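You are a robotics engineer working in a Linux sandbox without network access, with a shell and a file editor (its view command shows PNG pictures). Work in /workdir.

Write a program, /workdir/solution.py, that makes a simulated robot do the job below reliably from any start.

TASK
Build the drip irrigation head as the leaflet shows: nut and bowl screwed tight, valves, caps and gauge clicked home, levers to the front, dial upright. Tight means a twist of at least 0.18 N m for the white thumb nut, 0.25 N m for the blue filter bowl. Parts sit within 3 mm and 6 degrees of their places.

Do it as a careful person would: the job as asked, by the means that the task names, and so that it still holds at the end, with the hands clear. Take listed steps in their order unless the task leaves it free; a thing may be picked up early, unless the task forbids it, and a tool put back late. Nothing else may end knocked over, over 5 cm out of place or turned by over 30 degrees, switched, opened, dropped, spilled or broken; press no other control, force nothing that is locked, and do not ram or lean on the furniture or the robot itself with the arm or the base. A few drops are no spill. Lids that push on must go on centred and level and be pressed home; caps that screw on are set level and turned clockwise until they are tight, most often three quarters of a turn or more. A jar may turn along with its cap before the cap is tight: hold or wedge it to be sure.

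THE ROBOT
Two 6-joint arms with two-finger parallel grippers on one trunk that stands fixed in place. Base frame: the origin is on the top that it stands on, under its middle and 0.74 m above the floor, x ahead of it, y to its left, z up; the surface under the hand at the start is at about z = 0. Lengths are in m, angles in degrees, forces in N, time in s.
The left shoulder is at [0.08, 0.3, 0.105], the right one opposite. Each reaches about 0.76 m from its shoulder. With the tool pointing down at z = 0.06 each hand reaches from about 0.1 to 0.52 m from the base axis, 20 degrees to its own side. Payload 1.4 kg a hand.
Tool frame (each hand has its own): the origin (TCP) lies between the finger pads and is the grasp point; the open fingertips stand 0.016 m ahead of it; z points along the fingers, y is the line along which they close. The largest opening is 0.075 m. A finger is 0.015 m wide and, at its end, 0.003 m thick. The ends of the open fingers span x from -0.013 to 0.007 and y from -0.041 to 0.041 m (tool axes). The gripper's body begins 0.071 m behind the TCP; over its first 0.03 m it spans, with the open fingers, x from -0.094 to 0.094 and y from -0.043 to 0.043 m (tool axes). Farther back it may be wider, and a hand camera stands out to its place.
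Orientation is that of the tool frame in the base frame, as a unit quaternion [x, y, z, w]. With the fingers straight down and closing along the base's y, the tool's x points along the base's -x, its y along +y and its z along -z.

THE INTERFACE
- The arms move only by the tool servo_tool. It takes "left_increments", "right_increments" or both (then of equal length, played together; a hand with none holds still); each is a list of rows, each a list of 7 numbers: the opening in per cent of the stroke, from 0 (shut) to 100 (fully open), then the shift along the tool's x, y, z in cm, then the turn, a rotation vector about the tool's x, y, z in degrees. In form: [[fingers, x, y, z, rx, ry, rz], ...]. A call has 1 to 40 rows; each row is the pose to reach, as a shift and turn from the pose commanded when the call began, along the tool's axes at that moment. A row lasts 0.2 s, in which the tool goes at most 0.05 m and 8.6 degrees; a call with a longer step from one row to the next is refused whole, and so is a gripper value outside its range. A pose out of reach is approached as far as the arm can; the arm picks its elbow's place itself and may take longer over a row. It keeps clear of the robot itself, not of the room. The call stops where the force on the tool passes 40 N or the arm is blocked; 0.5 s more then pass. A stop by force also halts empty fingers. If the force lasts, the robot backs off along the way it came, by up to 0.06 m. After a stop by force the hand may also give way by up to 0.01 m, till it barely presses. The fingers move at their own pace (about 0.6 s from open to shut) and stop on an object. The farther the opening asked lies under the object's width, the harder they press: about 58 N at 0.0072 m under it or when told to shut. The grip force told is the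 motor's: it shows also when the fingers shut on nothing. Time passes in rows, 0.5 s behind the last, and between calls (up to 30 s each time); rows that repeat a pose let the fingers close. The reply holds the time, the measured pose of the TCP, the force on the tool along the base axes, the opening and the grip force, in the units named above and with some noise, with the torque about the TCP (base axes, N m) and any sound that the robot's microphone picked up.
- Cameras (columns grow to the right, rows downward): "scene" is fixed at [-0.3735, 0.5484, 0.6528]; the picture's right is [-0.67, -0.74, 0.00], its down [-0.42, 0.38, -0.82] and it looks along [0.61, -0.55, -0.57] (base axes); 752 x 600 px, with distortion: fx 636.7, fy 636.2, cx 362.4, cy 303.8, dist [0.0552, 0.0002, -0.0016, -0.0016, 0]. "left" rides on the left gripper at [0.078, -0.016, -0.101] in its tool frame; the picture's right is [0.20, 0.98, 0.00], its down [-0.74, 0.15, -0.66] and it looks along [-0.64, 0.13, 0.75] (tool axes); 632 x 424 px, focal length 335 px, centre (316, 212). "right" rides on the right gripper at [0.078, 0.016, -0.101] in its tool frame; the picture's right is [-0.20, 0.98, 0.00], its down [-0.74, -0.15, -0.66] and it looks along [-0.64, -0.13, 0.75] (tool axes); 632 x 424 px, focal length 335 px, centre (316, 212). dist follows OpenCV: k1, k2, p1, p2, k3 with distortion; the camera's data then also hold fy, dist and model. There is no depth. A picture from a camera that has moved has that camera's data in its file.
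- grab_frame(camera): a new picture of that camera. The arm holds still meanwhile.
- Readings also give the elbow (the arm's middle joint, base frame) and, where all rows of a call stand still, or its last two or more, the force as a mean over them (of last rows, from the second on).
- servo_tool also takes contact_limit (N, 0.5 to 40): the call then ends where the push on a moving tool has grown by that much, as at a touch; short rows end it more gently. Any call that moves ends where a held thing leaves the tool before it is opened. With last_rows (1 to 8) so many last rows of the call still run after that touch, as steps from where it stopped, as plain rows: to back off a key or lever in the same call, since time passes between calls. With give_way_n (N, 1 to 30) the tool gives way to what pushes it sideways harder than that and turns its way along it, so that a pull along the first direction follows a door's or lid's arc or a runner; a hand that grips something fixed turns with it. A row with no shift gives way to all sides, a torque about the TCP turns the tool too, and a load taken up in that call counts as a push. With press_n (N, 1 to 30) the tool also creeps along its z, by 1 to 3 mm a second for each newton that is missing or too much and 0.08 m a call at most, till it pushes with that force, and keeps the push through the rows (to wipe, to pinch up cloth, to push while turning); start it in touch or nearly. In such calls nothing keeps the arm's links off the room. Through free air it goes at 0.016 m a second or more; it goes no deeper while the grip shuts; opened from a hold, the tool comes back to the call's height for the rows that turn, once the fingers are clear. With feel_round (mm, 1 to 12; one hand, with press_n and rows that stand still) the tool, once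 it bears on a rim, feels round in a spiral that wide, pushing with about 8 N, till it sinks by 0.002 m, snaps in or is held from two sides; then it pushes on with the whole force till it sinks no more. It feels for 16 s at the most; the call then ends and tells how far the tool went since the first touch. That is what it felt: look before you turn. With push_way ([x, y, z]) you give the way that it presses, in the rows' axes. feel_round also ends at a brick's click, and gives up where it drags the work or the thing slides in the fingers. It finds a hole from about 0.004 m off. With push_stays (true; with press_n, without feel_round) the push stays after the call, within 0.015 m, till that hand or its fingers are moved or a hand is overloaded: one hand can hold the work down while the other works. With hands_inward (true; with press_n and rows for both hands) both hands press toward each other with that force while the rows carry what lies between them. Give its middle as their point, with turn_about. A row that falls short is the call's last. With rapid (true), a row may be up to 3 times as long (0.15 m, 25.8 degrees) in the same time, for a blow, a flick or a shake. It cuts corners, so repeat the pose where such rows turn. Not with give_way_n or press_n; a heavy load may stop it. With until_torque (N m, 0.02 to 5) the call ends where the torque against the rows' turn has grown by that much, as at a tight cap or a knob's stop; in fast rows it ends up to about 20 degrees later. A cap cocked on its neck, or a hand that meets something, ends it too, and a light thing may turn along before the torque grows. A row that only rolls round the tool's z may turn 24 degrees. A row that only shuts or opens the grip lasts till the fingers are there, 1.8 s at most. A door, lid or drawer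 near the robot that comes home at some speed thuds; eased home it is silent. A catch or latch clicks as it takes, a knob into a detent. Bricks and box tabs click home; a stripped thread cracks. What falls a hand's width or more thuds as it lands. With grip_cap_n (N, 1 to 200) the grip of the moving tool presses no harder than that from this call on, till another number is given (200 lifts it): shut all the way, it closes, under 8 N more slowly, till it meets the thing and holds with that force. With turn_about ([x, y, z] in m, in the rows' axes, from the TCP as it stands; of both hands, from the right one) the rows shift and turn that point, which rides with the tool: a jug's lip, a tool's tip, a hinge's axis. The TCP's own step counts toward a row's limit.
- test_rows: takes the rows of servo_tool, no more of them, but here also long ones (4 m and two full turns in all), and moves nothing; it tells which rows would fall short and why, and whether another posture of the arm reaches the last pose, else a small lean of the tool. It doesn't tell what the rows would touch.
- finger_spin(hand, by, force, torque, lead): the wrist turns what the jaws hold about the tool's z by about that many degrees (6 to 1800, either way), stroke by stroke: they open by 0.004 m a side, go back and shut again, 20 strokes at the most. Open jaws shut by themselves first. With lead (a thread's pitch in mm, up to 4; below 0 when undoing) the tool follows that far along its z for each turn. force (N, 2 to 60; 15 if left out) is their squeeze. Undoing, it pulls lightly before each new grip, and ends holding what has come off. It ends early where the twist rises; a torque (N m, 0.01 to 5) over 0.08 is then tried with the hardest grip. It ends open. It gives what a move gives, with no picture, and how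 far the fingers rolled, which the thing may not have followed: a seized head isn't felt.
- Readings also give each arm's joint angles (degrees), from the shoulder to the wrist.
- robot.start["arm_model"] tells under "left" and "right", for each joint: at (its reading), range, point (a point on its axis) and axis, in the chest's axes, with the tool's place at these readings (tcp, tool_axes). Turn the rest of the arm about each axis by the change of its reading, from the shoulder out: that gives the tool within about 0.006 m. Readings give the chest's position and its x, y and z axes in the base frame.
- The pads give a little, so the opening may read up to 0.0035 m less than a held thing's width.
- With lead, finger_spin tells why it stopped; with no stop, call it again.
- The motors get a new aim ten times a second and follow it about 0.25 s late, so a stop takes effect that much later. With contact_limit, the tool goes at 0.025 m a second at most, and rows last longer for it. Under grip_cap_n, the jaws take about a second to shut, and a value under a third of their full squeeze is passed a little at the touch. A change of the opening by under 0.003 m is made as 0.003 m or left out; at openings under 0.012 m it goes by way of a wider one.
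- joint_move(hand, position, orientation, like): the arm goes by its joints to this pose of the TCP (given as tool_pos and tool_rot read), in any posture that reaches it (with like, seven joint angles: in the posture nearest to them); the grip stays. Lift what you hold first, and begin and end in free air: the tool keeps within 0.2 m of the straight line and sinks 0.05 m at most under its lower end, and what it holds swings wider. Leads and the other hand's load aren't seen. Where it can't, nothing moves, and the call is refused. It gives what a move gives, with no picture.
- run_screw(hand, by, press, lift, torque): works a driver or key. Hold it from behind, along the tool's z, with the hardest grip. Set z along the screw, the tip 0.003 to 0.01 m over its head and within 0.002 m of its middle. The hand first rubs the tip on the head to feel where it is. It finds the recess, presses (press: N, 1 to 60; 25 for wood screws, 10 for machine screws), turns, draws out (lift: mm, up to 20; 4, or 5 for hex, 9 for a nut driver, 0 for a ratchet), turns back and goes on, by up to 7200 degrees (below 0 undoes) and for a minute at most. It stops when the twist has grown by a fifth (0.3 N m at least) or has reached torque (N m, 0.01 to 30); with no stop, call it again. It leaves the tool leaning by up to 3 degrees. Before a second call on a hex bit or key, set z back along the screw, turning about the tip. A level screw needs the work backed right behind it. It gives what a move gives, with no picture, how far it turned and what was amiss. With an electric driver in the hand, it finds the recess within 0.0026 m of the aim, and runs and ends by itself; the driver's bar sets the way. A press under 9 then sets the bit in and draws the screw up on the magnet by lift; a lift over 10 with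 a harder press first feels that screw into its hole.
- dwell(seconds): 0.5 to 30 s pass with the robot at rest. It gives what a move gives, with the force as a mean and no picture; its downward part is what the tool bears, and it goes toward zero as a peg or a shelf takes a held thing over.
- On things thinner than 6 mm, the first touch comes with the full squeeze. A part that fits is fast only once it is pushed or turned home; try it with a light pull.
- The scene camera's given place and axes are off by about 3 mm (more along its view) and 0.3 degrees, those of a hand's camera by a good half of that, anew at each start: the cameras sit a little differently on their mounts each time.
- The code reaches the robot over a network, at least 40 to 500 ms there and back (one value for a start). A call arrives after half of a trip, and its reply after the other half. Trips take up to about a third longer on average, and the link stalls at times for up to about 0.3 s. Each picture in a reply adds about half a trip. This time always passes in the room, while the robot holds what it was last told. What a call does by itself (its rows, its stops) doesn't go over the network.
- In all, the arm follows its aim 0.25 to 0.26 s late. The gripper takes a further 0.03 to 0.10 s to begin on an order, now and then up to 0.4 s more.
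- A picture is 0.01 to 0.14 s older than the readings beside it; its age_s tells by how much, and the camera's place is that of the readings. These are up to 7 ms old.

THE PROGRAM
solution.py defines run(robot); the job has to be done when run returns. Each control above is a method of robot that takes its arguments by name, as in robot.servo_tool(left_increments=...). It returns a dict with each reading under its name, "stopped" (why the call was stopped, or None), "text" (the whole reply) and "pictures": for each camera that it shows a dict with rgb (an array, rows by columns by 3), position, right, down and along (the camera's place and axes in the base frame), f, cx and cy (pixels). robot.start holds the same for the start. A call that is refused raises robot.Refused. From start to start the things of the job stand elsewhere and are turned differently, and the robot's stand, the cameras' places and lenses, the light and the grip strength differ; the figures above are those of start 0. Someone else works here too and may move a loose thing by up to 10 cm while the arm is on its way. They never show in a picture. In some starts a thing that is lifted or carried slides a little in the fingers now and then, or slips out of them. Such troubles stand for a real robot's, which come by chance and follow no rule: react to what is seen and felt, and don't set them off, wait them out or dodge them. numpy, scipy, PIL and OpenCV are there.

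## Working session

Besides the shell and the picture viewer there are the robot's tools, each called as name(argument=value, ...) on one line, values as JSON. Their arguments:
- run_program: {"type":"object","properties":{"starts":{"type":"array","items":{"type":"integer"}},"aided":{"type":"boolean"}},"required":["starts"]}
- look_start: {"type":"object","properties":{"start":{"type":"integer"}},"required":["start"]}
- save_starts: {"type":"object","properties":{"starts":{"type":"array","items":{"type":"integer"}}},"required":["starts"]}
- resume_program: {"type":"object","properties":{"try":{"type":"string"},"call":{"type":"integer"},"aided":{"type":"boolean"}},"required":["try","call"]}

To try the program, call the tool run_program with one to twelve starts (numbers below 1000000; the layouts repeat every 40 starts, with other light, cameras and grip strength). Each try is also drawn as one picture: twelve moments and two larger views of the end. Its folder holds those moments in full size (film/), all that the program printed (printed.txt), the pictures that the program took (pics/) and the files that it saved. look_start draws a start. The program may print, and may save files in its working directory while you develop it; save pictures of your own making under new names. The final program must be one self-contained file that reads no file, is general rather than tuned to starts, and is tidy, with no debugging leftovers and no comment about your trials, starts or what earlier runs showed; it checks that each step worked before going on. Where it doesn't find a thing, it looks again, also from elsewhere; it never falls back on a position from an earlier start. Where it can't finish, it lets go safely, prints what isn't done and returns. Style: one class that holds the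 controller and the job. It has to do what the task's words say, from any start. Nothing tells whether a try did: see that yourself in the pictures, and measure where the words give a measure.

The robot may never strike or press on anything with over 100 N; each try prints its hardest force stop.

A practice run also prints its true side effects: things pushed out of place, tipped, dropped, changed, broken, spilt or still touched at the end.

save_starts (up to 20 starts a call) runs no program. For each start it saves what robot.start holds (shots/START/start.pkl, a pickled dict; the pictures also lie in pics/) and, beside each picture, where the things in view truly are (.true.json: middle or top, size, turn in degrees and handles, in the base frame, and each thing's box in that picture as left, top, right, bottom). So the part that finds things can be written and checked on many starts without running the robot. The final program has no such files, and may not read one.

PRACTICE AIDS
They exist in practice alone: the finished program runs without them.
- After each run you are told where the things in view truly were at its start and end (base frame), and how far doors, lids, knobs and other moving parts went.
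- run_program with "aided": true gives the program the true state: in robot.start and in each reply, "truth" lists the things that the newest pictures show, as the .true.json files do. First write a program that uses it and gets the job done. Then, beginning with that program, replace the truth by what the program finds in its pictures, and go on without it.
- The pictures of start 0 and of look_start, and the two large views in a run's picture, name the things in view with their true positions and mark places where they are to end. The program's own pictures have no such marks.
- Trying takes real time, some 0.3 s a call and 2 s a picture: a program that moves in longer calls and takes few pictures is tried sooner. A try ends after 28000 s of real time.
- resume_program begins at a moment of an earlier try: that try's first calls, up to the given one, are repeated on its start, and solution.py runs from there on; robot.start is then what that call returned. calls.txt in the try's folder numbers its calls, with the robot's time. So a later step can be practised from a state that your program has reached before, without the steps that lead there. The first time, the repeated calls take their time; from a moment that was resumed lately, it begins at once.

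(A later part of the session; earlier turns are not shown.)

```bash
cd /workdir && cat src/26_parts.py src/30_arm.py
```

```text
# How things look against the bench: their range of brightness, two hue parts, and the spread of these.
TINTS = np.array([[-0.55, 0.1, 0, 0, 0.07], [0.16, 1, -0.05, -0.16, 0.07], [-3, -0.6, -0.07, -0.21, 0.11],
                  [-1.4, -0.05, 0.23, 0.35, 0.09], [-2, -0.25, 1.0, 0.45, 0.22], [-1.5, -0.15, 0.63, 1.05, 0.15],
                  [-1.7, 0, 0.2, 1.1, 0.25], [-2, -0.25, -0.88, 0, 0.24], [-1.8, -0.2, -0.52, -0.98, 0.28]], np.float32)
PLAIN, WHITE, DARK = range(3)


def misfits(tint):
    """How unlike each of the tints a colour code is."""
    low, high, first, second, width = TINTS.T.reshape((5, -1) + (1,) * (tint.ndim - 1))
    beyond = np.maximum(low - tint[..., 0], 0) + np.maximum(tint[..., 0] - high, 0)
    return (beyond / 0.06) ** 2 + ((tint[..., 1] - first) ** 2 + (tint[..., 2] - second) ** 2) / width ** 2


def tint_of(colour):
    return misfits(colour_code(np.log((np.asarray(colour) + 12.0) / np.add(COLOURS["bench"], 12)))).argmin(0)


def enlarged(view, values, stride):
    small = values.reshape(tuple(-(-view.size[::-1] // stride)) + values.shape[1:]).astype(np.float32)
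    return cv2.warpAffine(small, np.eye(2, 3) * stride, tuple(view.size), borderMode=cv2.BORDER_REPLICATE)


def grown(mask, radius):
    return cv2.dilate(np.uint8(mask), cv2.getStructuringElement(cv2.MORPH_ELLIPSE, (2 * radius + 1,) * 2)) > 0


def weigh_colours(view, bench, known, unknown):
    """Notes, for each tint and pixel, how much better it explains the picture than the bench and the known solids.

    The looks of the unknown solids, and of all beyond the bench, say nothing.
    """
    eye, ways = view.pose[:3, 3], rays(view, pixel_grid(view, 3))
    solids = joined(known, unknown)
    depth, which, colour = cast(solids, eye, ways)
    spots = apply(inverse(bench), eye + depth[:, None] * ways)[:, :2]
    strange = (which >= len(known)) | ((spots < BENCH_TOP[0]) | (spots > BENCH_TOP[1])).any(1) | (depth > 0.75)
    hand = grown(enlarged(view, np.isfinite(screen_depth(view, ways)), 3) > 0.2, 2)
    strange = grown(enlarged(view, strange, 3) > 0.2, 4)
    code = colour_code(np.log(view.image + 12))
    bare = (enlarged(view, which < 0, 3) > 0.9) & ~strange & ~hand
    typical = np.median(code[bare], 0) if bare.sum() > 500 else np.float32([5.0, 0.14, 0.32])
    bare &= (np.abs(code - typical - [-0.16, 0, 0]) < [0.36, 0.1, 0.13]).all(-1)
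    sums = cv2.blur(np.float32(np.dstack([code - typical, np.ones(bare.shape)]) * bare[..., None]), (61, 61))
    sums = cv2.blur(sums, (61, 61))
    view.tint = code - typical - sums[..., :3] / (sums[..., 3:] + 0.02)
    view.misfits = np.minimum(misfits(view.tint), 9)
    tints = np.where(which < 0, PLAIN, tint_of(colour))
    shiny = (which >= 0) & solids["shiny"][which]
    explained = np.where(strange, np.float32(4), np.float32(9))
    for tint, misfit in enumerate(view.misfits):
        shown = grown(enlarged(view, (tints == tint) | shiny & (tint <= WHITE), 3) > 0.2, 2)
        explained = np.where(shown & ~strange, np.minimum(explained, misfit), explained)
    view.gains = np.clip((explained - view.misfits) / 5, -1, 1) * ~hand
    view.unexplained = ~strange


def silhouette(view, shape, others, count=26):
    """Pixels at which the shape shows, with their tints, the area of each and the share that is not hidden."""
    eye, middle = view.pose[:3, 3], shape["centre"].mean(0)
    radius = (length(shape["centre"] - middle) + length(shape["half"][:, 1:])).max()
    corners = project(view, middle + radius * np.vstack([view.pose[:3, :3].T, -view.pose[:3, :3].T]))
    low, high = corners.min(0), corners.max(0)
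    pixels = lattice(*np.linspace(low - 0.08 * (high - low), high + 0.08 * (high - low), count).T)
    ways = rays(view, pixels)
    depth, which, colour = cast(shape, eye, ways)
    pixels, ways, depth, colour = (values[which >= 0] for values in (pixels, ways, depth, colour))
    open_ = inside(view, pixels, 0) & np.isinf(screen_depth(view, ways))
    shown = open_ & (cast(others, eye, ways)[0] > depth - 0.002)
    tints = tint_of(colour)
    return SimpleNamespace(pixels=pixels[shown], tints=tints[shown], area=np.prod(1.16 * (high - low) / (count - 1)),
                           share=shown.sum() / max(len(shown), 1), whole=open_.sum() / max(len(shown), 1))


def gain_of(view, outline, shifts=np.zeros((1, 2))):
    """The area, in pixels, that a silhouette explains at each of the shifts."""
    counted = outline.tints != PLAIN
    x, y = np.moveaxis(np.rint(outline.pixels[counted, None] + shifts).astype(int), -1, 0)
    within = (x >= 0) & (y >= 0) & (x < view.size[0]) & (y < view.size[1])
    return (view.gains[outline.tints[counted, None], y * within, x * within] * within).sum(0) * outline.area


def bare_share(view, outline):
    """The share of a silhouette in which the bench shows instead."""
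    x, y = np.rint(outline.pixels[outline.tints != PLAIN]).astype(int).T
    return np.mean(view.misfits[PLAIN, y, x] < 3) if len(x) else 0.0


def resting_doubt(kind, p, reach):
    """How a part that rests at that pose may lie otherwise, as the covariance of a twist about its foot."""
    upright = abs(p[2, 2]) > 0.95
    spin = 0.01 if kind.turns == 0 or kind is GAUGE else 15
    doubt = spread([reach, reach, 0.6 * MM], np.array([0.3, 0.3, 0.01] if upright else [1.5, 1.5, 10]) * DEG)
    doubt[3:, 3:] += np.outer(p[:3, 2], p[:3, 2]) * (spin * DEG) ** 2
    if p[2, 3] > 0.004 and upright and p[2, 2] > 0:
        doubt[3:5, 3:5] += np.eye(2) * (2.5 * DEG) ** 2
    return spread_at(doubt, pose(apply(p, kind.middle)), p[:3, 3])


def read_dial(view, p):
    """The gauge's pose, turned so that it agrees with the dial's needle and figures; None if they don't show."""
    angles = np.arange(0, 360, 3) * DEG
    points = apply(p, np.arange(5, 14)[:, None, None] * MM * heading(angles) + 0.0438 * Z)
    rim = points[-1, ::5]
    if unit(view.pose[:3, 3] - rim[0]) @ p[:3, 2] < 0.4 or not in_sight(view, rim, joined()).all():
        return None
    darkness = -np.log(sample(view.image, project(view, points))[..., 1] + 12)
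    darkness -= np.mean([np.roll(darkness, k, 1) for k in range(-7, 8)], 0)
    needle, figures = darkness[:4].mean(0), darkness[6:].mean(0)
    best = needle.argmax()
    if needle[best] < 0.01 + 1.8 * needle[np.abs(wrap(angles - angles[best])) > 25 * DEG].max():
        return None
    rough = angles[best] - 135 * DEG
    fine = np.angle(figures @ np.exp(8j * angles)) / 8
    return p @ pose(axes=about(2, rough + wrap(fine - rough, 45 * DEG)))


def read_barbs(view, p):
    """The head's pose, turned so that its barbs lie where the picture is darkest; None if that is unclear."""
    if unit(view.pose[:3, 3] - p[:3, 3]) @ p[:3, 2] < 0.5:
        return None
    angles = np.arange(0, 360, 1.5) * DEG
    radius, height = lattice([6.8, 7.8, 8.8], [22.5, 24.5, 26.5, 28.5, 30.5]).T[:, :, None, None] * MM
    points = apply(p, radius * heading(angles + 45 * DEG) + height * Z)
    darkness = -np.log(sample(view.image, project(view, points)).mean(2) + 12).reshape(-1, 60).mean(0)
    darkness = np.mean([np.roll(darkness, k) for k in range(-5, 6)], 0)
    best = angles[darkness.argmax()]
    lead = darkness.max() - darkness[np.abs(wrap(angles[:60] - best, 90 * DEG)) > 22 * DEG].max()
    view.lead = lead  # dev
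    return p @ pose(axes=about(2, wrap(best, 90 * DEG))) if lead > 0.09 else None


def read_turn(view, kind, p):
    """The pose with the turn about the part's axis that the view shows, or None."""
    return read_dial(view, p) if kind is GAUGE else read_barbs(view, p) if kind is HEAD else p


def turned_like(p, old):
    """The pose, turned about its own axis to lie nearest to the old one."""
    across = old[:3, 0] @ p[:3, :3]
    return p @ pose(axes=about(2, np.arctan2(across[1], across[0])))


def wrong_end(view, kind, p):
    """From 0 to 1: how clearly a cap or a head shows the camera its other end than the pose has it."""
    facing = unit(view.pose[:3, 3] - apply(p, kind.middle)) @ p[:3, 2]
    level = (kind.shape[1]["centre"][2] + kind.shape[1]["half"][2]) * (facing > 0)
    circles = [radius * heading(np.arange(12) * 30 * DEG) + level * Z for radius in (0.003, 0.0098)]
    middle, rim = (np.median(np.log(sample(view.image, project(view, apply(p, circle))) + 12)) for circle in circles)
    hollow = np.clip((rim - middle - 0.1) / 0.25, 0, 1)
    return abs(hollow - (facing < 0)) * min(abs(facing) / 0.25, 1)


def judge(view, kind, guess, others):
    """Fits a resting part near the guess, and tells how well its edges and its colours bear that out."""
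    fit = fit_model(view, kind.shape, guess, resting_doubt(kind, guess, 4 * MM), others, 0, (4, 2.5, 2))
    fit.kind, fit.outline = kind, silhouette(view, placed(kind.shape, fit.pose), others, 40)
    fit.gain = gain_of(view, fit.outline)[0]
    fit.cover = fit.gain / (fit.outline.area * max((fit.outline.tints != PLAIN).sum(), 1))
    fit.merit = fit.gain * (0.25 + fit.score)
    if kind is CAP or kind is HEAD:
        fit.merit *= (1 - 0.35 * wrong_end(view, kind, fit.pose)) * (0.9 if fit.pose[2, 2] < -0.5 else 1)
    fit.quality = fit.score * fit.outline.share ** 2 / length(fit.pose[:3, 3] - view.pose[:3, 3])
    return fit


def guesses_at(view, kind, pixel, size, stations, others):
    """The likeliest poses of a part that shows at that pixel: at its stations, or resting on the bench."""
    trials = []
    scale = view.f / length(on_plane(view, pixel, 0.015) - view.pose[:3, 3])
    reach = 0.3 * max(kind.height, kind.width) * scale + 0.25 * size
    shifts = lattice(*[np.linspace(-reach, reach, 15)] * 2)
    spins = np.arange(0, 360 / kind.turns, 20) * DEG if kind.turns and kind is not GAUGE else np.zeros(1)
    for rest in kind.rests:
        height = apply(rest, kind.middle)[2]
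        found = []
        for yaw in spins if abs(rest[2, 2]) > 0.95 else np.arange(0, 360, 20) * DEG:
            p = pose(on_plane(view, pixel, height) * [1, 1, 0], about(2, yaw)) @ rest
            gains = gain_of(view, silhouette(view, placed(kind.shape, p), others[:0], 20), shifts)
            best = on_plane(view, pixel + shifts[gains.argmax()], height)
            found.append((gains.max(), pose(best * [1, 1, 0], about(2, yaw)) @ rest))
        trials += sorted(found, key=lambda trial: -trial[0])[:1 if abs(rest[2, 2]) > 0.95 else 3]
    for station in stations:
        if length(project(view, apply(station, kind.middle)) - pixel) < kind.height * scale + size:
            found = [station @ pose(axes=about(2, yaw)) for yaw in spins]
            gains = [gain_of(view, silhouette(view, placed(kind.shape, p), others), shifts / reach * 3).max() for p in found]
            trials.append((1.15 * max(gains), found[np.argmax(gains)]))
    return trials


def mark_explained(view, shape):
    """Takes the pixels that a part shows at out of the further search."""
    outline = silhouette(view, shape, shape[:0], 60)
    mask = np.zeros(view.unexplained.shape, np.uint8)
    for x, y in np.rint(outline.pixels).astype(int):
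        cv2.circle(mask, (x, y), 2 + int(np.sqrt(outline.area)), 1, -1)
    view.unexplained &= mask == 0
    view.gains[:, mask > 0] = np.minimum(view.gains[:, mask > 0], 0)


def find_parts(view, kinds, stations, others, wanted=lambda point: True):
    """Fits of the parts that explain the patches of colour which are still unexplained."""
    found = []
    for tint in dict.fromkeys(tint_of(COLOURS[kind.colour]) for kind in kinds):
        rivals = [kind for kind in kinds if tint_of(COLOURS[kind.colour]) == tint]
        tried = np.zeros(view.unexplained.shape, bool)
        for _ in range(14):
            patches = np.uint8((view.gains[tint] > 0.6) & (view.misfits[tint] < 4) & view.unexplained & ~tried)
            patches = cv2.morphologyEx(patches, cv2.MORPH_OPEN, np.ones((2, 2)))
            _, labels, stats, centres = cv2.connectedComponentsWithStats(patches)
            spots = on_plane(view, centres, 0.015)
            areas = stats[:, 4] * (length(spots - view.pose[:3, 3]) / view.f) ** 2
            areas *= [number > 0 and area > 6e-5 and wanted(spot) for number, (area, spot) in enumerate(zip(areas, spots))]
            if not areas.any():
                break
            best = areas.argmax()
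            trials = [(gain, kind, p) for kind in rivals
                      for gain, p in guesses_at(view, kind, centres[best], stats[best, 2:4].max(), stations(kind), others)]
            trials.sort(key=lambda trial: -trial[0])
            fits = [judge(view, kind, p, others) for gain, kind, p in trials[:6] if gain > 0.75 * trials[0][0] > 0]
            fit = max(fits, key=lambda fit: fit.merit, default=None)
            if fit is not None and hasattr(view, 'tried'): view.tried.append((fit, fits))  # dev
            if fit is not None and fit.score > 0.35 and fit.cover > 0.45 and fit.outline.share > 0.45 and fit.outline.whole > 0.62:
                found.append(fit)
                mark_explained(view, placed(fit.kind.shape, fit.pose))
                others = joined(others, placed(fit.kind.shape, fit.pose))
            else:
                tried |= labels == best
    return found


# ---------------------------------------------------------------- the arms

JOINT_AXES = (2, 1, 1, 1, 0, 2)
LINKS = np.array([[20, 0, 0], [0, 0, 264], [-60, 0, 245], [0, 0, 74], [0, 0, 0], [44, 0, 166.3]]) * MM
LOWEST = np.array([-120, -80, 14, -87, -85, -117]) * DEG
HIGHEST = np.array([120, 110, 172, 87, 85, 117]) * DEG
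STIFFNESS = np.array([80, 80, 80, 10, 10, 10.0])
FRICTION = np.array([0.35, 0.9, 0.85, 0.65, 0.6, 0.55]) * DEG
RUN_UP = np.array([0.6, 1.0, 1.0, 1.0, 0.8, 0.8]) * DEG
BACKLASH = 0.15 * DEG
STROKE = 0.075
PADS = np.array([0, 0, 8]) * MM
FINGERTIP_BALLS = 18
SPINS = np.arange(0, 360, 15) * DEG
SEEK = np.vstack([np.zeros((2, 3)), 0.0018 * heading(np.arange(5) * 144 * DEG), 0.0036 * heading(np.arange(7) * 154 * DEG)])
UNITS = np.r_[[MM] * 3, [DEG] * 3]  # dev

# How far the truth may lie from the readings: the joints' zeros, sag, play and scale, then the places of
# the arm's foot and of its camera. What they leave unexplained changes from posture to posture.
ERROR_SPREAD = np.r_[np.array([1.2, 1.5, 1.5, 2.5, 2.5, 3]) * DEG, np.array([0.01, 0.1, 0.1, 0.4, 0.4, 0.4]) * DEG,
                     np.full(6, 0.15 * DEG), np.full(6, 0.002), np.array([8, 8, 4]) * MM, np.array([0.7, 0.7, 1]) * DEG,
                     np.full(3, 1.7 * MM), np.full(3, 0.2 * DEG)]
UNEXPLAINED = spread([0.5 * MM] * 3, [0.12 * DEG] * 3)


def forward(base, q):
    """Tool poses for the joint angles, with a point on each joint's axis and its direction."""
    point, axes, points, ways = np.broadcast_to(base, q.shape[:-1] + (3,)), np.eye(3), [], []
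    for joint, axis in enumerate(JOINT_AXES):
        axes = axes @ about(axis, q[..., joint])
        points.append(point)
        ways.append(axes[..., axis])
        point = point + axes @ LINKS[joint]
    return pose(point, axes), np.stack(points, -2), np.stack(ways, -2)


def backward(base, tool):
    """Joint angles for tool poses, elbow up. A pose out of reach gives a stretched arm."""
    axes = tool[..., :3, :3]
    wrist = tool[..., :3, 3] - axes @ LINKS[5] - base
    yaw = np.arctan2(wrist[..., 1], wrist[..., 0])
    local = about(2, -yaw) @ axes
    pitch = np.arctan2(local[..., 0, 2], local[..., 2, 2]) % (2 * np.pi)
    out = length(wrist[..., :2]) - LINKS[0, 0] - LINKS[3, 2] * np.sin(pitch)
    up = wrist[..., 2] - LINKS[3, 2] * np.cos(pitch)
    upper, fore = length(LINKS[1:3])
    bend = np.arccos(np.clip((out ** 2 + up ** 2 - upper ** 2 - fore ** 2) / (2 * upper * fore), -1, 1))
    shoulder = np.arctan2(out, up) - np.arctan2(fore * np.sin(bend), upper + fore * np.cos(bend))
    elbow = bend - np.arctan2(LINKS[2, 0], LINKS[2, 2])
    return np.stack([yaw, shoulder, elbow, pitch - shoulder - elbow, -np.arcsin(np.clip(local[..., 1, 2], -1, 1)),
                     np.arctan2(local[..., 1, 0], local[..., 1, 1])], -1)


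def jacobian(base, q, pivot=None):
    """Twist about the pivot, or about the tool, that a turn of each joint makes."""
    tool, points, ways = forward(base, q)
    pivot = tool[..., :3, 3] if pivot is None else pivot
    return np.swapaxes(np.concatenate([np.cross(ways, pivot[..., None, :] - points), ways], -1), -1, -2)


def raised(q, angle):
    """The posture with the shoulder turned up by that angle."""
    return np.clip(q - angle * np.eye(6)[1], LOWEST, HIGHEST)


def parked_posture(arm, swing=55 * DEG):
    return np.array([swing * arm.side, -20 * DEG, 100 * DEG, 70 * DEG, 0, 0])


def room_in_joints(q):
    """Angle that is left to the nearest end of a joint's range."""
    return np.minimum(q - LOWEST, HIGHEST - q).min(-1) - np.maximum(35 * DEG - q[..., 2], 0)


def error_causes(q, play):
    """What each joint's error grows with: nothing, its load, its last way of turning and its angle."""
    tool, points, ways = forward(np.zeros(3), q)
    centres = np.stack([points[..., 1, :], points[..., 1:3, :].mean(-2), points[..., 2:4, :].mean(-2),
                        points[..., 3, :], points[..., 4, :], points[..., 5, :] + 0.07 * tool[..., :3, 2]], -2)
    masses = np.array([0, 1.5, 1.0, 0.45, 0.4, 0.7])[:, None]
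    beyond = np.cumsum((masses * centres)[..., ::-1, :], -2)[..., ::-1, :] - np.cumsum(masses[::-1], 0)[::-1] * points
    load = (np.cross(beyond, -9.81 * Z) * ways).sum(-1)
    return np.stack([np.ones_like(q), load, play + 0 * q, q - np.array([0, 30, 90, 50, 0, 0]) * DEG], -2)


def true_angles(errors, q, play):
    return q + (errors[:24].reshape(4, 6) * error_causes(q, play)).sum(-2)


def camera_model(arm, q, play, pivot):
    """Camera poses by the arm's error model, and the twist about the pivot that each error adds."""
    angles = true_angles(arm.errors, q, play)
    tool = motion(arm.base, arm.errors[24:30]) @ forward(arm.base, angles)[0]
    camera = tool @ nudged(arm.mount, arm.errors[30:])
    by_joint = jacobian(arm.base, angles, pivot)[..., None, :] * error_causes(q, play)[..., None, :, :]
    slopes = [by_joint.reshape(q.shape[:-1] + (6, 24))]
    for origin, axes in ((arm.base, np.eye(3) + 0 * tool[..., :3, :3]), (camera[..., :3, 3], tool[..., :3, :3])):
        swing = np.cross(axes, (pivot - origin)[..., None], axis=-2)
        slopes += [np.concatenate([axes, 0 * axes], -2), np.concatenate([swing, axes], -2)]
    return camera, np.concatenate(slopes, -1)


def calibrate(arm):
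    """Fits the arm's error model to all that its camera has seen of the fixtures."""
    q, play, pivot, guess, information, pull = (np.array(column) for column in zip(*arm.sightings))
    blur = np.linalg.inv(np.eye(6) + information @ UNEXPLAINED)
    weight, prior = blur @ information, np.diag(ERROR_SPREAD ** -2.0)
    for _ in range(3):
        camera, slopes = camera_model(arm, q, play, pivot)
        drift = twist_between(pose(pivot), camera @ inverse(guess) @ pose(pivot))
        left = pull - np.einsum("nij,nj->ni", information, drift)
        force = np.einsum("nij,nj->ni", blur, left)
        strain = np.einsum("ni,nij,nj->n", force, np.linalg.pinv(weight, 1e-9), force)
        trust = 1 / (1 + strain / 30) if len(q) > 3 else np.ones(len(q))
        trust[-1] = max(trust[-1], 0.3)
        arm.doubt = np.linalg.inv(prior + np.einsum("n,nia,nij,njb->ab", trust, slopes, weight, slopes, optimize=True))
        step = arm.doubt @ (np.einsum("n,nia,ni->a", trust, slopes, force) - prior @ arm.errors)
        arm.errors = arm.errors + step
    rest = np.linalg.solve(information[-1] + np.linalg.inv(UNEXPLAINED), left[-1] - information[-1] @ slopes[-1] @ step)
    arm.local = SimpleNamespace(q=q[-1], pivot=pivot[-1], twist=rest)


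def hand_balls(gap, side):
    """Balls (x, y, z and radius, in the tool frame) that cover the fingers, the gripper and its camera."""
    finger = [(x, y, z, r) for z, y, r, xs in ((12.5, 1.5, 1.5, (-5, 0, 5.5)), (5, 2, 2.5, (-10, -3, 4.5)),
                                              (-4, 3, 3.5, (-17, -7, 3.5)), (-18, 4.5, 5, (-26, -12, 2)),
                                              (-34, 7.5, 8, (-36, -18, -1)), (-52, 11, 11.5, (-48, -26, -4)))
              for x in xs]
    balls = [(x, sign * (y + gap / 2 / MM), z, r) for x, y, z, r in finger for sign in (-1, 1)]
    balls += [(x, y, -82, 16) for x in (-79, -47, -14) for y in (-28, 0, 28)]
    balls += [(-44, 0, z, 36) for z in (-110, -140)]
    balls += [(80, -16 * side, -104, 21), (48, -11 * side, -108, 12), (20, -6 * side, -108, 12)]
    return np.array(balls) * MM


def link_balls(points):
    """Centres and radii of balls that cover the arm from its upper link to its wrist."""
    shares = ((1, 0.7, 42), (2, 0, 52), (2, 0.33, 45), (2, 0.66, 40), (3, 0, 46), (4, 0, 58))
    centres = [points[..., k, :] + share * (points[..., k + 1, :] - points[..., k, :]) for k, share, _ in shares]
    return np.stack(centres, -2), np.array([radius for _, _, radius in shares]) * MM


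def hull_planes(points):
    planes = ConvexHull(np.array(points) * MM).equations
    return planes[np.unique(planes.round(4), axis=0, return_index=True)[1]]


def hand_screens(tool, gap):
    """The fingers and their carriage as convex sets of planes: what they hide from the hand's camera."""
    levels = ((17.5, (-8, 9), 4.5), (-12, (-31, 9), 9), (-55, (-62, 9), 26), (-72, (-62, 9), 28))
    screens = [hull_planes([(x, y, z) for x in (-95, 8) for y in (-75, 75) for z in (-61, -92)])]
    for sign in (-1, 1):
        for section in (levels[:2], levels[1:]):
            screens.append(hull_planes([(x, sign * (gap / 2 / MM + y), z)
                                        for z, xs, thick in section for x in xs for y in (-1.5, thick)]))
    return [planes @ inverse(tool) for planes in screens]


def load_balls(kind, grasp):
    heights = np.arange(0.003, kind.height, 0.015)
    radius = kind.shape["half"][:, :2].max()
    return np.c_[apply(grasp, np.outer(heights, Z)), np.full(len(heights), max(radius, 0.014))]


def grasps_of(kind):
    """Tool poses in the part's frame, by their turn about its axis and their tilt, and what speaks against each.

    The fingers close across the part's axis, or on the ends of a short part. The ring is taken by its wall,
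    with either finger inside.
    """
    if kind is RING:
        sides = pose([[0, 0.026, -0.0133], [0, -0.026, -0.0133]])
        return pose(0.004 * Z, about(2, SPINS) @ about(1, np.pi))[:, None] @ sides, np.zeros((len(SPINS), 2))
    spin, tilt = lattice(SPINS, np.arange(-175, 181, 5) * DEG).T
    beyond = 0.0015 + 0.006 * np.abs(np.cos(tilt)) + 0.007 * np.abs(np.sin(tilt))
    height = np.where(np.cos(tilt) >= 0, np.maximum(kind.grip, kind.free[0] + beyond),
                      np.minimum(kind.grip, kind.free[1] - beyond))
    tools = pose(np.outer(height, Z), about(2, spin) @ about(1, np.pi - tilt)) @ pose(-PADS)
    balls = hand_balls(kind.width + 0.008, 0)
    room = distance_to(kind.shape, apply(tools, balls[:, :3]).reshape(-1, 3)).reshape(len(tools), -1) - balls[:, 3]
    costs = np.where(room.min(1) > 0, 2 * np.maximum(1 - room.min(1) / 0.003, 0), np.inf)
    costs += 1.5 * kind.lever * (1 - np.cos(spin))
    tools, costs = tools.reshape(len(SPINS), -1, 4, 4), costs.reshape(len(SPINS), -1)
    if kind.height > 0.04:
        return tools, costs
    endwise = pose(kind.middle, about(2, SPINS)[:, None] @ about(0, np.array([-90, 90]) * DEG)) @ pose(-PADS)
    return np.concatenate([tools, endwise], 1), np.c_[costs, np.full((len(SPINS), 2), 3.0)]


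def span_of(kind, grasp):
    """How thick the part is between the fingers."""
    return kind.height if abs(grasp[2, 1]) > 0.7 and kind is not RING else kind.width


def opening_for(kind, grasp):
    return 0.022 if kind is RING else min(span_of(kind, grasp) + 0.014, STROKE)


def centred(kind, held):
    """A part's pose in the tool frame once the closing fingers have lined it up."""
    if kind is RING:
        return held
    axis = held[:3, 2]
    endwise = abs(axis[1]) > 0.7
    aligned = unit(axis * ([0, 1, 0] if endwise else [1, 0, 1]))
    pinched = held[:3, 3] + axis * (kind.height / 2 if endwise else (PADS - held[:3, 3]) @ axis)
    return motion(pinched, np.r_[-pinched[1] * Y, np.cross(axis, aligned)]) @ held


def drawn_back(tool):
    """The tool's pose a hand's width up and back, from where its camera sees the place that it was at."""
    return shifted(tool, 0.02 * Z + 0.038 * unit(Z - tool[:3, 2]))


def make_place(kind, p, rims=(), final=False, pushed=False):
    """Where a part can rest, with the heights of the rims that it passes on its way there and the turns it may not have."""
    fits = np.array([lowest_point(placed(kind.shape, p @ pose(axes=about(2, spin)))) > -0.002 for spin in SPINS])
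    if final and kind.turns:
        fits = np.arange(len(SPINS)) % (len(SPINS) // kind.turns) == 0
    return SimpleNamespace(kind=kind, pose=p, rims=list(rims), final=final, pushed=pushed, barred=np.where(fits, 0, np.inf),
                           rise=max([0.02] + [rim + 0.008 - p[2, 3] for rim in rims]))
```

```bash
cd /workdir && sed -n 1,300p src/40_job.py
```

```text
# ---------------------------------------------------------------- the controller and the job

class Trouble(Exception):
    """A step that did not work."""


class Assembler:
    """Drives both arms, keeps a picture of the bench and works through the leaflet."""

    def __init__(self, robot):
        self.robot = robot
        self.random = np.random.default_rng(1)
        self.arms = [self.make_arm("left", 1), self.make_arm("right", -1)]
        self.bench = None
        self.leaflet = joined()
        self.seats = []
        self.parts = []
        self.grasps = {kind.name: grasps_of(kind) for kind in KINDS}
        self.busy = None
        self.last_seen = None
        self.trying = None
        self.failed = []
        self.snaps = 0
        self.read(robot.start)
        for arm in self.arms:
            arm.aim = arm.q.copy()

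    # ------------------------------------------------------------ readings and the arms' true places

    def make_arm(self, name, side):
        start = self.robot.start
        shoulder = np.array(start["arm_model"][name]["point"])
        base = np.array(start["chest position"]) + np.r_[shoulder[0, :2], shoulder[1, 2]]
        tool = pose(start[name + "_tool_pos"], Rotation.from_quat(start[name + "_tool_rot"]).as_matrix())
        view = make_view(start["pictures"][name])
        view.screens = hand_screens(tool, STROKE)
        view.window = cv2.erode(np.uint8(~hidden_by(view, joined())), np.ones((41, 41)), borderValue=0)
        return SimpleNamespace(
            name=name, side=side, base=base, mount=inverse(tool) @ view.pose, first_view=view,
            errors=np.zeros(len(ERROR_SPREAD)), doubt=spread(ERROR_SPREAD), sightings=[], local=None,
            q=None, aim=None, lags=np.outer([-1, 1], FRICTION), way=np.zeros(6), play=np.zeros(6),
            gap=STROKE, opening=STROKE, load=None)

    def read(self, reply):
        """Takes in the readings; the tool's pose refines the coarser joint angles."""
        weights = np.r_[[1 / (0.1 * MM)] * 3, [1 / (0.06 * DEG)] * 3]
        for arm in self.arms:
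            angles = np.delete(reply[arm.name + "_joint angles"], 2) - np.array([0, 0, 0, 0, 90, 0])
            q = angles * DEG * [-arm.side, 1, 1, 1, -arm.side, -arm.side]
            tool = pose(reply[arm.name + "_tool_pos"], Rotation.from_quat(reply[arm.name + "_tool_rot"]).as_matrix())
            slopes = weights[:, None] * jacobian(arm.base, q)
            miss = weights * twist_between(forward(arm.base, q)[0], tool)
            q = q + np.linalg.solve(slopes.T @ slopes + np.eye(6) / (0.035 * DEG) ** 2, slopes.T @ miss)
            if arm.q is not None:
                arm.play = np.clip(arm.play + (q - arm.q) / BACKLASH, -1, 1)
            arm.q, arm.gap = q, reply[arm.name + "_finger_gap"]
            arm.force = np.array(reply[arm.name + "_ft_force"])  # dev
            arm.twist = reply[arm.name + "_wrist_torque"][2]
        self.snaps += "snap" in str(reply.get("heard"))
        self.truth = reply.get("truth")  # dev
        return reply

    def versus(self, kind, p):  # dev
        return versus(self, kind, p)  # dev
  # dev
    @staticmethod
    def correction(arm, q):
        """The change of frame from the plain model to the truth, with what the last picture has added."""
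        stand = motion(arm.base, arm.errors[24:30])
        if arm.local is None:
            return stand
        away = length((np.reshape(q, (-1, 6))[0] - arm.local.q) * [1.5, 1.5, 1.5, 1, 1, 1])
        return motion(arm.local.pivot, arm.local.twist * np.exp(-(away / 0.9) ** 2)) @ stand

    def tool_of(self, arm, q=None):
        """Where the tool truly is, now or at those joint readings."""
        q = arm.q if q is None else q
        return self.correction(arm, q) @ forward(arm.base, true_angles(arm.errors, q, arm.play))[0]

    def angles_for(self, arm, tools):
        """The joint readings at which the tool truly is at those poses."""
        q = backward(arm.base, tools)
        for _ in range(2):
            plain = backward(arm.base, inverse(self.correction(arm, q)) @ tools)
            q = plain - (true_angles(arm.errors, q, arm.play) - q)
        return q

    # ------------------------------------------------------------ room to move

    def other(self, arm):
        return self.arms[arm is self.arms[0]]

    def frame(self):
        """The robot's mast and the feet of its arms."""
        stands = [motion(arm.base, arm.errors[24:30]) for arm in self.arms]
        feet = [apply(stand, arm.base * [1, 1, 0]) * [1, 1, 0] for stand, arm in zip(stands, self.arms)]
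        middle = np.mean(feet, 0) - self.arms[0].base * X
        return joined(placed(MAST, pose(middle)), *[placed(ARM_FOOT, pose(foot)) for foot in feet])

    @staticmethod
    def arm_solids(arm, q):
        """The arm's links and then its hand."""
        stand = motion(arm.base, arm.errors[24:30])
        tool, points, _ = forward(arm.base, true_angles(arm.errors, q, arm.play))
        links = [beam(points[k] - 0.04 * unit(points[k + 1] - points[k]),
                      points[k + 1] + 0.04 * unit(points[k + 1] - points[k]), radius)
                 for k, radius in ((1, 52), (2, 60), (3, 62))]
        return placed(joined(*links, placed(HAND, tool)), stand)

    def fixed_solids(self):
        fitted = [placed(part.kind.shape, part.pose) for part in self.parts if part.fitted]
        return joined(placed(FIXTURES, self.bench), *fitted)

    def loose_parts(self, kind=None):
        return [part for part in self.parts if not part.fitted and (kind is None or part.kind is kind)]

    def loose_solids(self, but=None):
        return joined(*[placed(part.kind.shape, part.pose) for part in self.loose_parts() if part is not but])

    def obstacles(self, arm, but=None, parked=False):
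        """All that the arm has to keep clear of, with the other arm where it is or as it is when parked."""
        other = self.other(arm)
        things = joined() if self.bench is None else joined(self.fixed_solids(), self.loose_solids(but), self.leaflet)
        return joined(things, self.frame(), self.arm_solids(other, parked_posture(other) if parked else other.q))

    def rooms(self, arm, q, solids, gap=None, load=None, floor=0.0):
        """Distance from each ball of the arm, in each of the postures, to the solids, the bench and itself."""
        q = np.reshape(q, (-1, 6))
        tools, points, _ = forward(arm.base, true_angles(arm.errors, q, arm.play))
        stand = motion(arm.base, arm.errors[24:30])
        hand = hand_balls(arm.gap if gap is None else gap, arm.side)
        hand = hand if load is None else np.vstack([hand, load])
        links, link_radii = link_balls(apply(stand, points))
        centres = np.concatenate([apply(stand @ tools, hand[:, :3]), links], 1)
        room = distance_to(solids, centres.reshape(-1, 3)).reshape(centres.shape[:2])
        room = np.minimum(room, centres[..., 2] - floor)
        near, points = centres[:, :len(hand)], apply(stand, points)
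        upper, offset = (points[:, 2] - points[:, 1])[:, None], near - points[:, None, 1]
        along = np.clip((offset * upper).sum(-1, keepdims=True) / LINKS[1, 2] ** 2, 0, 1)
        own = length(offset - along * upper) - np.where(hand[:, 0] > 0.015, 0.046, 0.06)
        foot = placed(FOOT_GUARD, stand @ pose(arm.base * [1, 1, 0]))
        own = np.minimum(own, distance_to(foot, near.reshape(-1, 3)).reshape(own.shape))
        room[:, :len(hand)] = np.minimum(room[:, :len(hand)], own)
        return room - np.r_[hand[:, 3], link_radii]

    def route(self, arm, goal):
        """Postures that lead to the goal through free air."""
        solids = self.obstacles(arm)
        load = None if arm.load is None else load_balls(arm.load.kind, arm.load.grasp)
        gap = max(arm.gap, arm.opening)
        ends = np.array([arm.q, goal])
        end_room = self.rooms(arm, ends, solids, gap, load, 0.03).min(1)
        end_points = forward(arm.base, ends)[0][:, :3, 3]

        def shortfall(path):
            corners = np.array([arm.q] + path)
            steps = np.concatenate([np.linspace(a, b, 2 + int(np.abs(b - a).max() / (2.5 * DEG)))
                                    for a, b in zip(corners, corners[1:])])
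            away = length(forward(arm.base, steps)[0][:, None, :3, 3] - end_points)
            wanted = np.minimum((end_room - 0.002 + 0.2 * away).min(1), 0.025)
            return (wanted - self.rooms(arm, steps, solids, gap, load, 0.03).min(1)).max()

        paths = [[goal]] + [[raised(arm.q, a * DEG), raised(goal, b * DEG), goal] for a, b in
                            ((8, 8), (18, 18), (8, 25), (25, 8), (30, 30), (45, 45))]
        for _ in range(40):
            vias = [raised(q, self.random.uniform(0, 45) * DEG) + self.random.normal(0, 15 * DEG, 6) for q in ends]
            paths.append([*np.clip(vias, LOWEST, HIGHEST), goal])
        least = np.inf, None
        for path in paths:
            missing = shortfall(path)
            if missing <= 0:
                return path
            least = min(least, (missing, path), key=lambda pair: pair[0])
        if least[0] > 0.01:
            raise Trouble("there is no free way for the %s arm" % arm.name)
        return least[1]

    # ------------------------------------------------------------ moving

    def drive(self, arm, aims, pace=1.0, hold=1, **options):
        """Plays joint aims as rows of the tool, and returns the last reply."""
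        steps, last = [], arm.aim
        for aim in np.clip(aims, LOWEST - 0.8 * DEG, HIGHEST + 0.8 * DEG):
            tools = forward(arm.base, np.linspace(last, aim, 9))[0]
            twists = twist_between(tools[:-1], tools[1:])
            rows = 8 * max(length(twists[:, :3]).max() / 0.044, length(twists[:, 3:]).max() / (8 * DEG))
            steps += list(np.linspace(last, aim, 2 + int(rows / pace))[1:])
            last = aim
        steps += [last] * hold
        for first in range(0, len(steps), 40):
            chunk = np.array(steps[first:first + 40])
            moves = inverse(forward(arm.base, arm.aim)[0]) @ forward(arm.base, chunk)[0]
            rows = np.c_[np.full(len(chunk), 100 * arm.opening / STROKE), moves[:, :3, 3] * 100,
                         turn_vector(moves[:, :3, :3]) / DEG]
            reply = self.read(self.robot.servo_tool(**{arm.name + "_increments": rows.tolist()}, **options))
            arm.aim = chunk[-1]
            self.robot.note("aim", arm=arm.name, aim=arm.aim, q=arm.q, way=arm.way)  # dev
            if reply["stopped"] or reply.get("heard"): print("    !", reply["t"], reply["stopped"], reply.get("heard"), arm.force)  # dev
            if reply["stopped"]:
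                arm.aim, arm.way = arm.q.copy(), np.zeros(6)
            if arm.load is not None and arm.gap < 0.4 * arm.load.gap:
                name, arm.load, self.last_seen = arm.load.kind.name, None, self.tool_of(arm)[:3, 3] * [1, 1, 0]
                raise Trouble("the %s slipped out of the fingers" % name)
            if reply["stopped"]:
                break
            if "out of reach" in reply["text"]:
                self.resume_control(arm)
                raise Trouble("the %s arm fell short" % arm.name)
        return reply

    def follow(self, arm, path, pace=1.0, hold=1, touching=False, **options):
        """Goes through the postures, leading each joint by as much as its friction holds it back."""
        aims, last, lead, turned_at = [], arm.q, arm.aim - arm.q, arm.q
        for q in path:
            moving = np.abs(q - last) > 0.03 * DEG
            way = np.where(moving, np.sign(q - last), arm.way)
            turned_at = np.where(way != arm.way, last, turned_at)
            new_lead = np.where(moving, np.where(way > 0, arm.lags[1], arm.lags[0]), lead)
            if np.abs(q - last).max() < 15 * DEG and np.abs(new_lead - lead).max() > 0.4 * DEG:
                aims.append(last + new_lead)
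            aims.append(q + new_lead)
            last, lead, arm.way = q, new_lead, way
        reply = self.drive(arm, aims, pace, hold, **options)
        moved = (arm.q - turned_at) * arm.way
        arm.play = np.where(moved > 2 * BACKLASH, arm.way, arm.play)
        if not touching and not reply["stopped"]:
            lag = np.clip((arm.aim - arm.q) * arm.way, 0.2 * FRICTION, 2.6 * FRICTION) * arm.way
            for row, sign in enumerate((-1, 1)):
                arm.lags[row] = np.where((moved > 0.25 * DEG) & (arm.way == sign), lag, arm.lags[row])
        return reply

    def travel(self, arm, goal, pace=1.0):
        reply = self.follow(arm, self.route(arm, goal), pace, hold=2)
        if reply["stopped"] or np.abs(arm.q - goal).max() > 6 * DEG:
            raise Trouble("the %s arm was held up on its way" % arm.name)

    def line_to(self, arm, goal, point, start=None):
        """Postures that take the tool's point straight to where the goal has it."""
        start = (self.tool_of(arm) if start is None else start) @ pose(point)
        twist = twist_between(start, goal @ pose(point))
        count = 1 + int(max(length(twist[:3]) / 0.012, length(twist[3:]) / (4 * DEG)))
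        return [self.leaning(arm, nudged(start, twist * (k + 1) / count) @ pose(-point), point) for k in range(count)]

    def glide(self, arm, goal, point=PADS, pace=0.35, touching=False):
        reply = self.follow(arm, self.line_to(arm, goal, point), pace, 2, touching)
        if reply["stopped"] and not touching:
            raise Trouble("the %s hand ran into something" % arm.name)

    def with_elbow_still(self, arm, q, point, place):
        """The posture near q that has the tool's point at that place.

        A joint at rest sticks and then jumps. With the elbow still, these jumps don't throw the tool aside.
        """
        q = q.copy()
        for _ in range(3):
            now = apply(self.tool_of(arm, q), point)
            q[[0, 1, 3]] += np.linalg.solve(jacobian(arm.base, q, now)[:3, [0, 1, 3]], place - now)
        return q

    def approach(self, arm, goal, point, height, within):
        """Brings the tool's point that high over its place at the goal, all joints taking a short run-up."""
        place = apply(goal, point) + height * Z
        q = self.with_elbow_still(arm, self.angles_for(arm, goal), point, place)
        before = self.angles_for(arm, shifted(self.tool_of(arm, q), 0.008 * Z))
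        run_up = np.where(q >= before, 1, -1) * np.maximum(np.abs(q - before), RUN_UP)
        run_up[[0, 4, 5]] = np.where(np.abs(q - before) < RUN_UP / 2, RUN_UP, run_up)[[0, 4, 5]]
        path = self.line_to(arm, self.tool_of(arm, q - run_up), point)[:-1] + [q - run_up, q - 0.5 * run_up, q]
        if self.follow(arm, path, 0.5, hold=2)["stopped"]:
            raise Trouble("the %s hand ran into something" % arm.name)
        self.trim(arm, point, place, within)

    def sink(self, arm, point, place, then=()):
        """Lowers the tool's point to the place with the elbow still, and goes on through the postures then."""
        now = apply(self.tool_of(arm), point)
        path = [self.with_elbow_still(arm, arm.q, point, now + share * (place - now)) for share in (0.5, 1)]
        return self.follow(arm, path + list(then), 0.25, hold=2, touching=True)

    def trim(self, arm, point, place, within):
        """Moves the tool's point sideways over the place, by the two joints that run smoothly enough for that."""
        for _ in range(4):
            now = apply(self.tool_of(arm), point)
            self.robot.note("miss", miss=place - now)  # dev
            if length((place - now)[:2]) < within:
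                return
            step = np.zeros(6)
            step[[0, 3]] = np.linalg.lstsq(jacobian(arm.base, arm.q, now)[:2, [0, 3]], (place - now)[:2], rcond=None)[0]
            step = np.clip(step, -1.2 * DEG, 1.2 * DEG)
            turned = (np.abs(step) > 0.06 * DEG) & (np.sign(step) != arm.way)
            arm.way = np.where(turned, np.sign(step), arm.way)
            lead = np.where(turned, 0.8 * np.where(step > 0, arm.lags[1], arm.lags[0]), arm.aim - arm.q)
            self.drive(arm, [arm.q + step + lead], hold=2)
        self.robot.note("miss", miss=place - apply(self.tool_of(arm), point))  # dev

    def relax(self, arm):
        """Takes all push off the tool."""
        self.drive(arm, [arm.q])
        arm.way = np.zeros(6)
```

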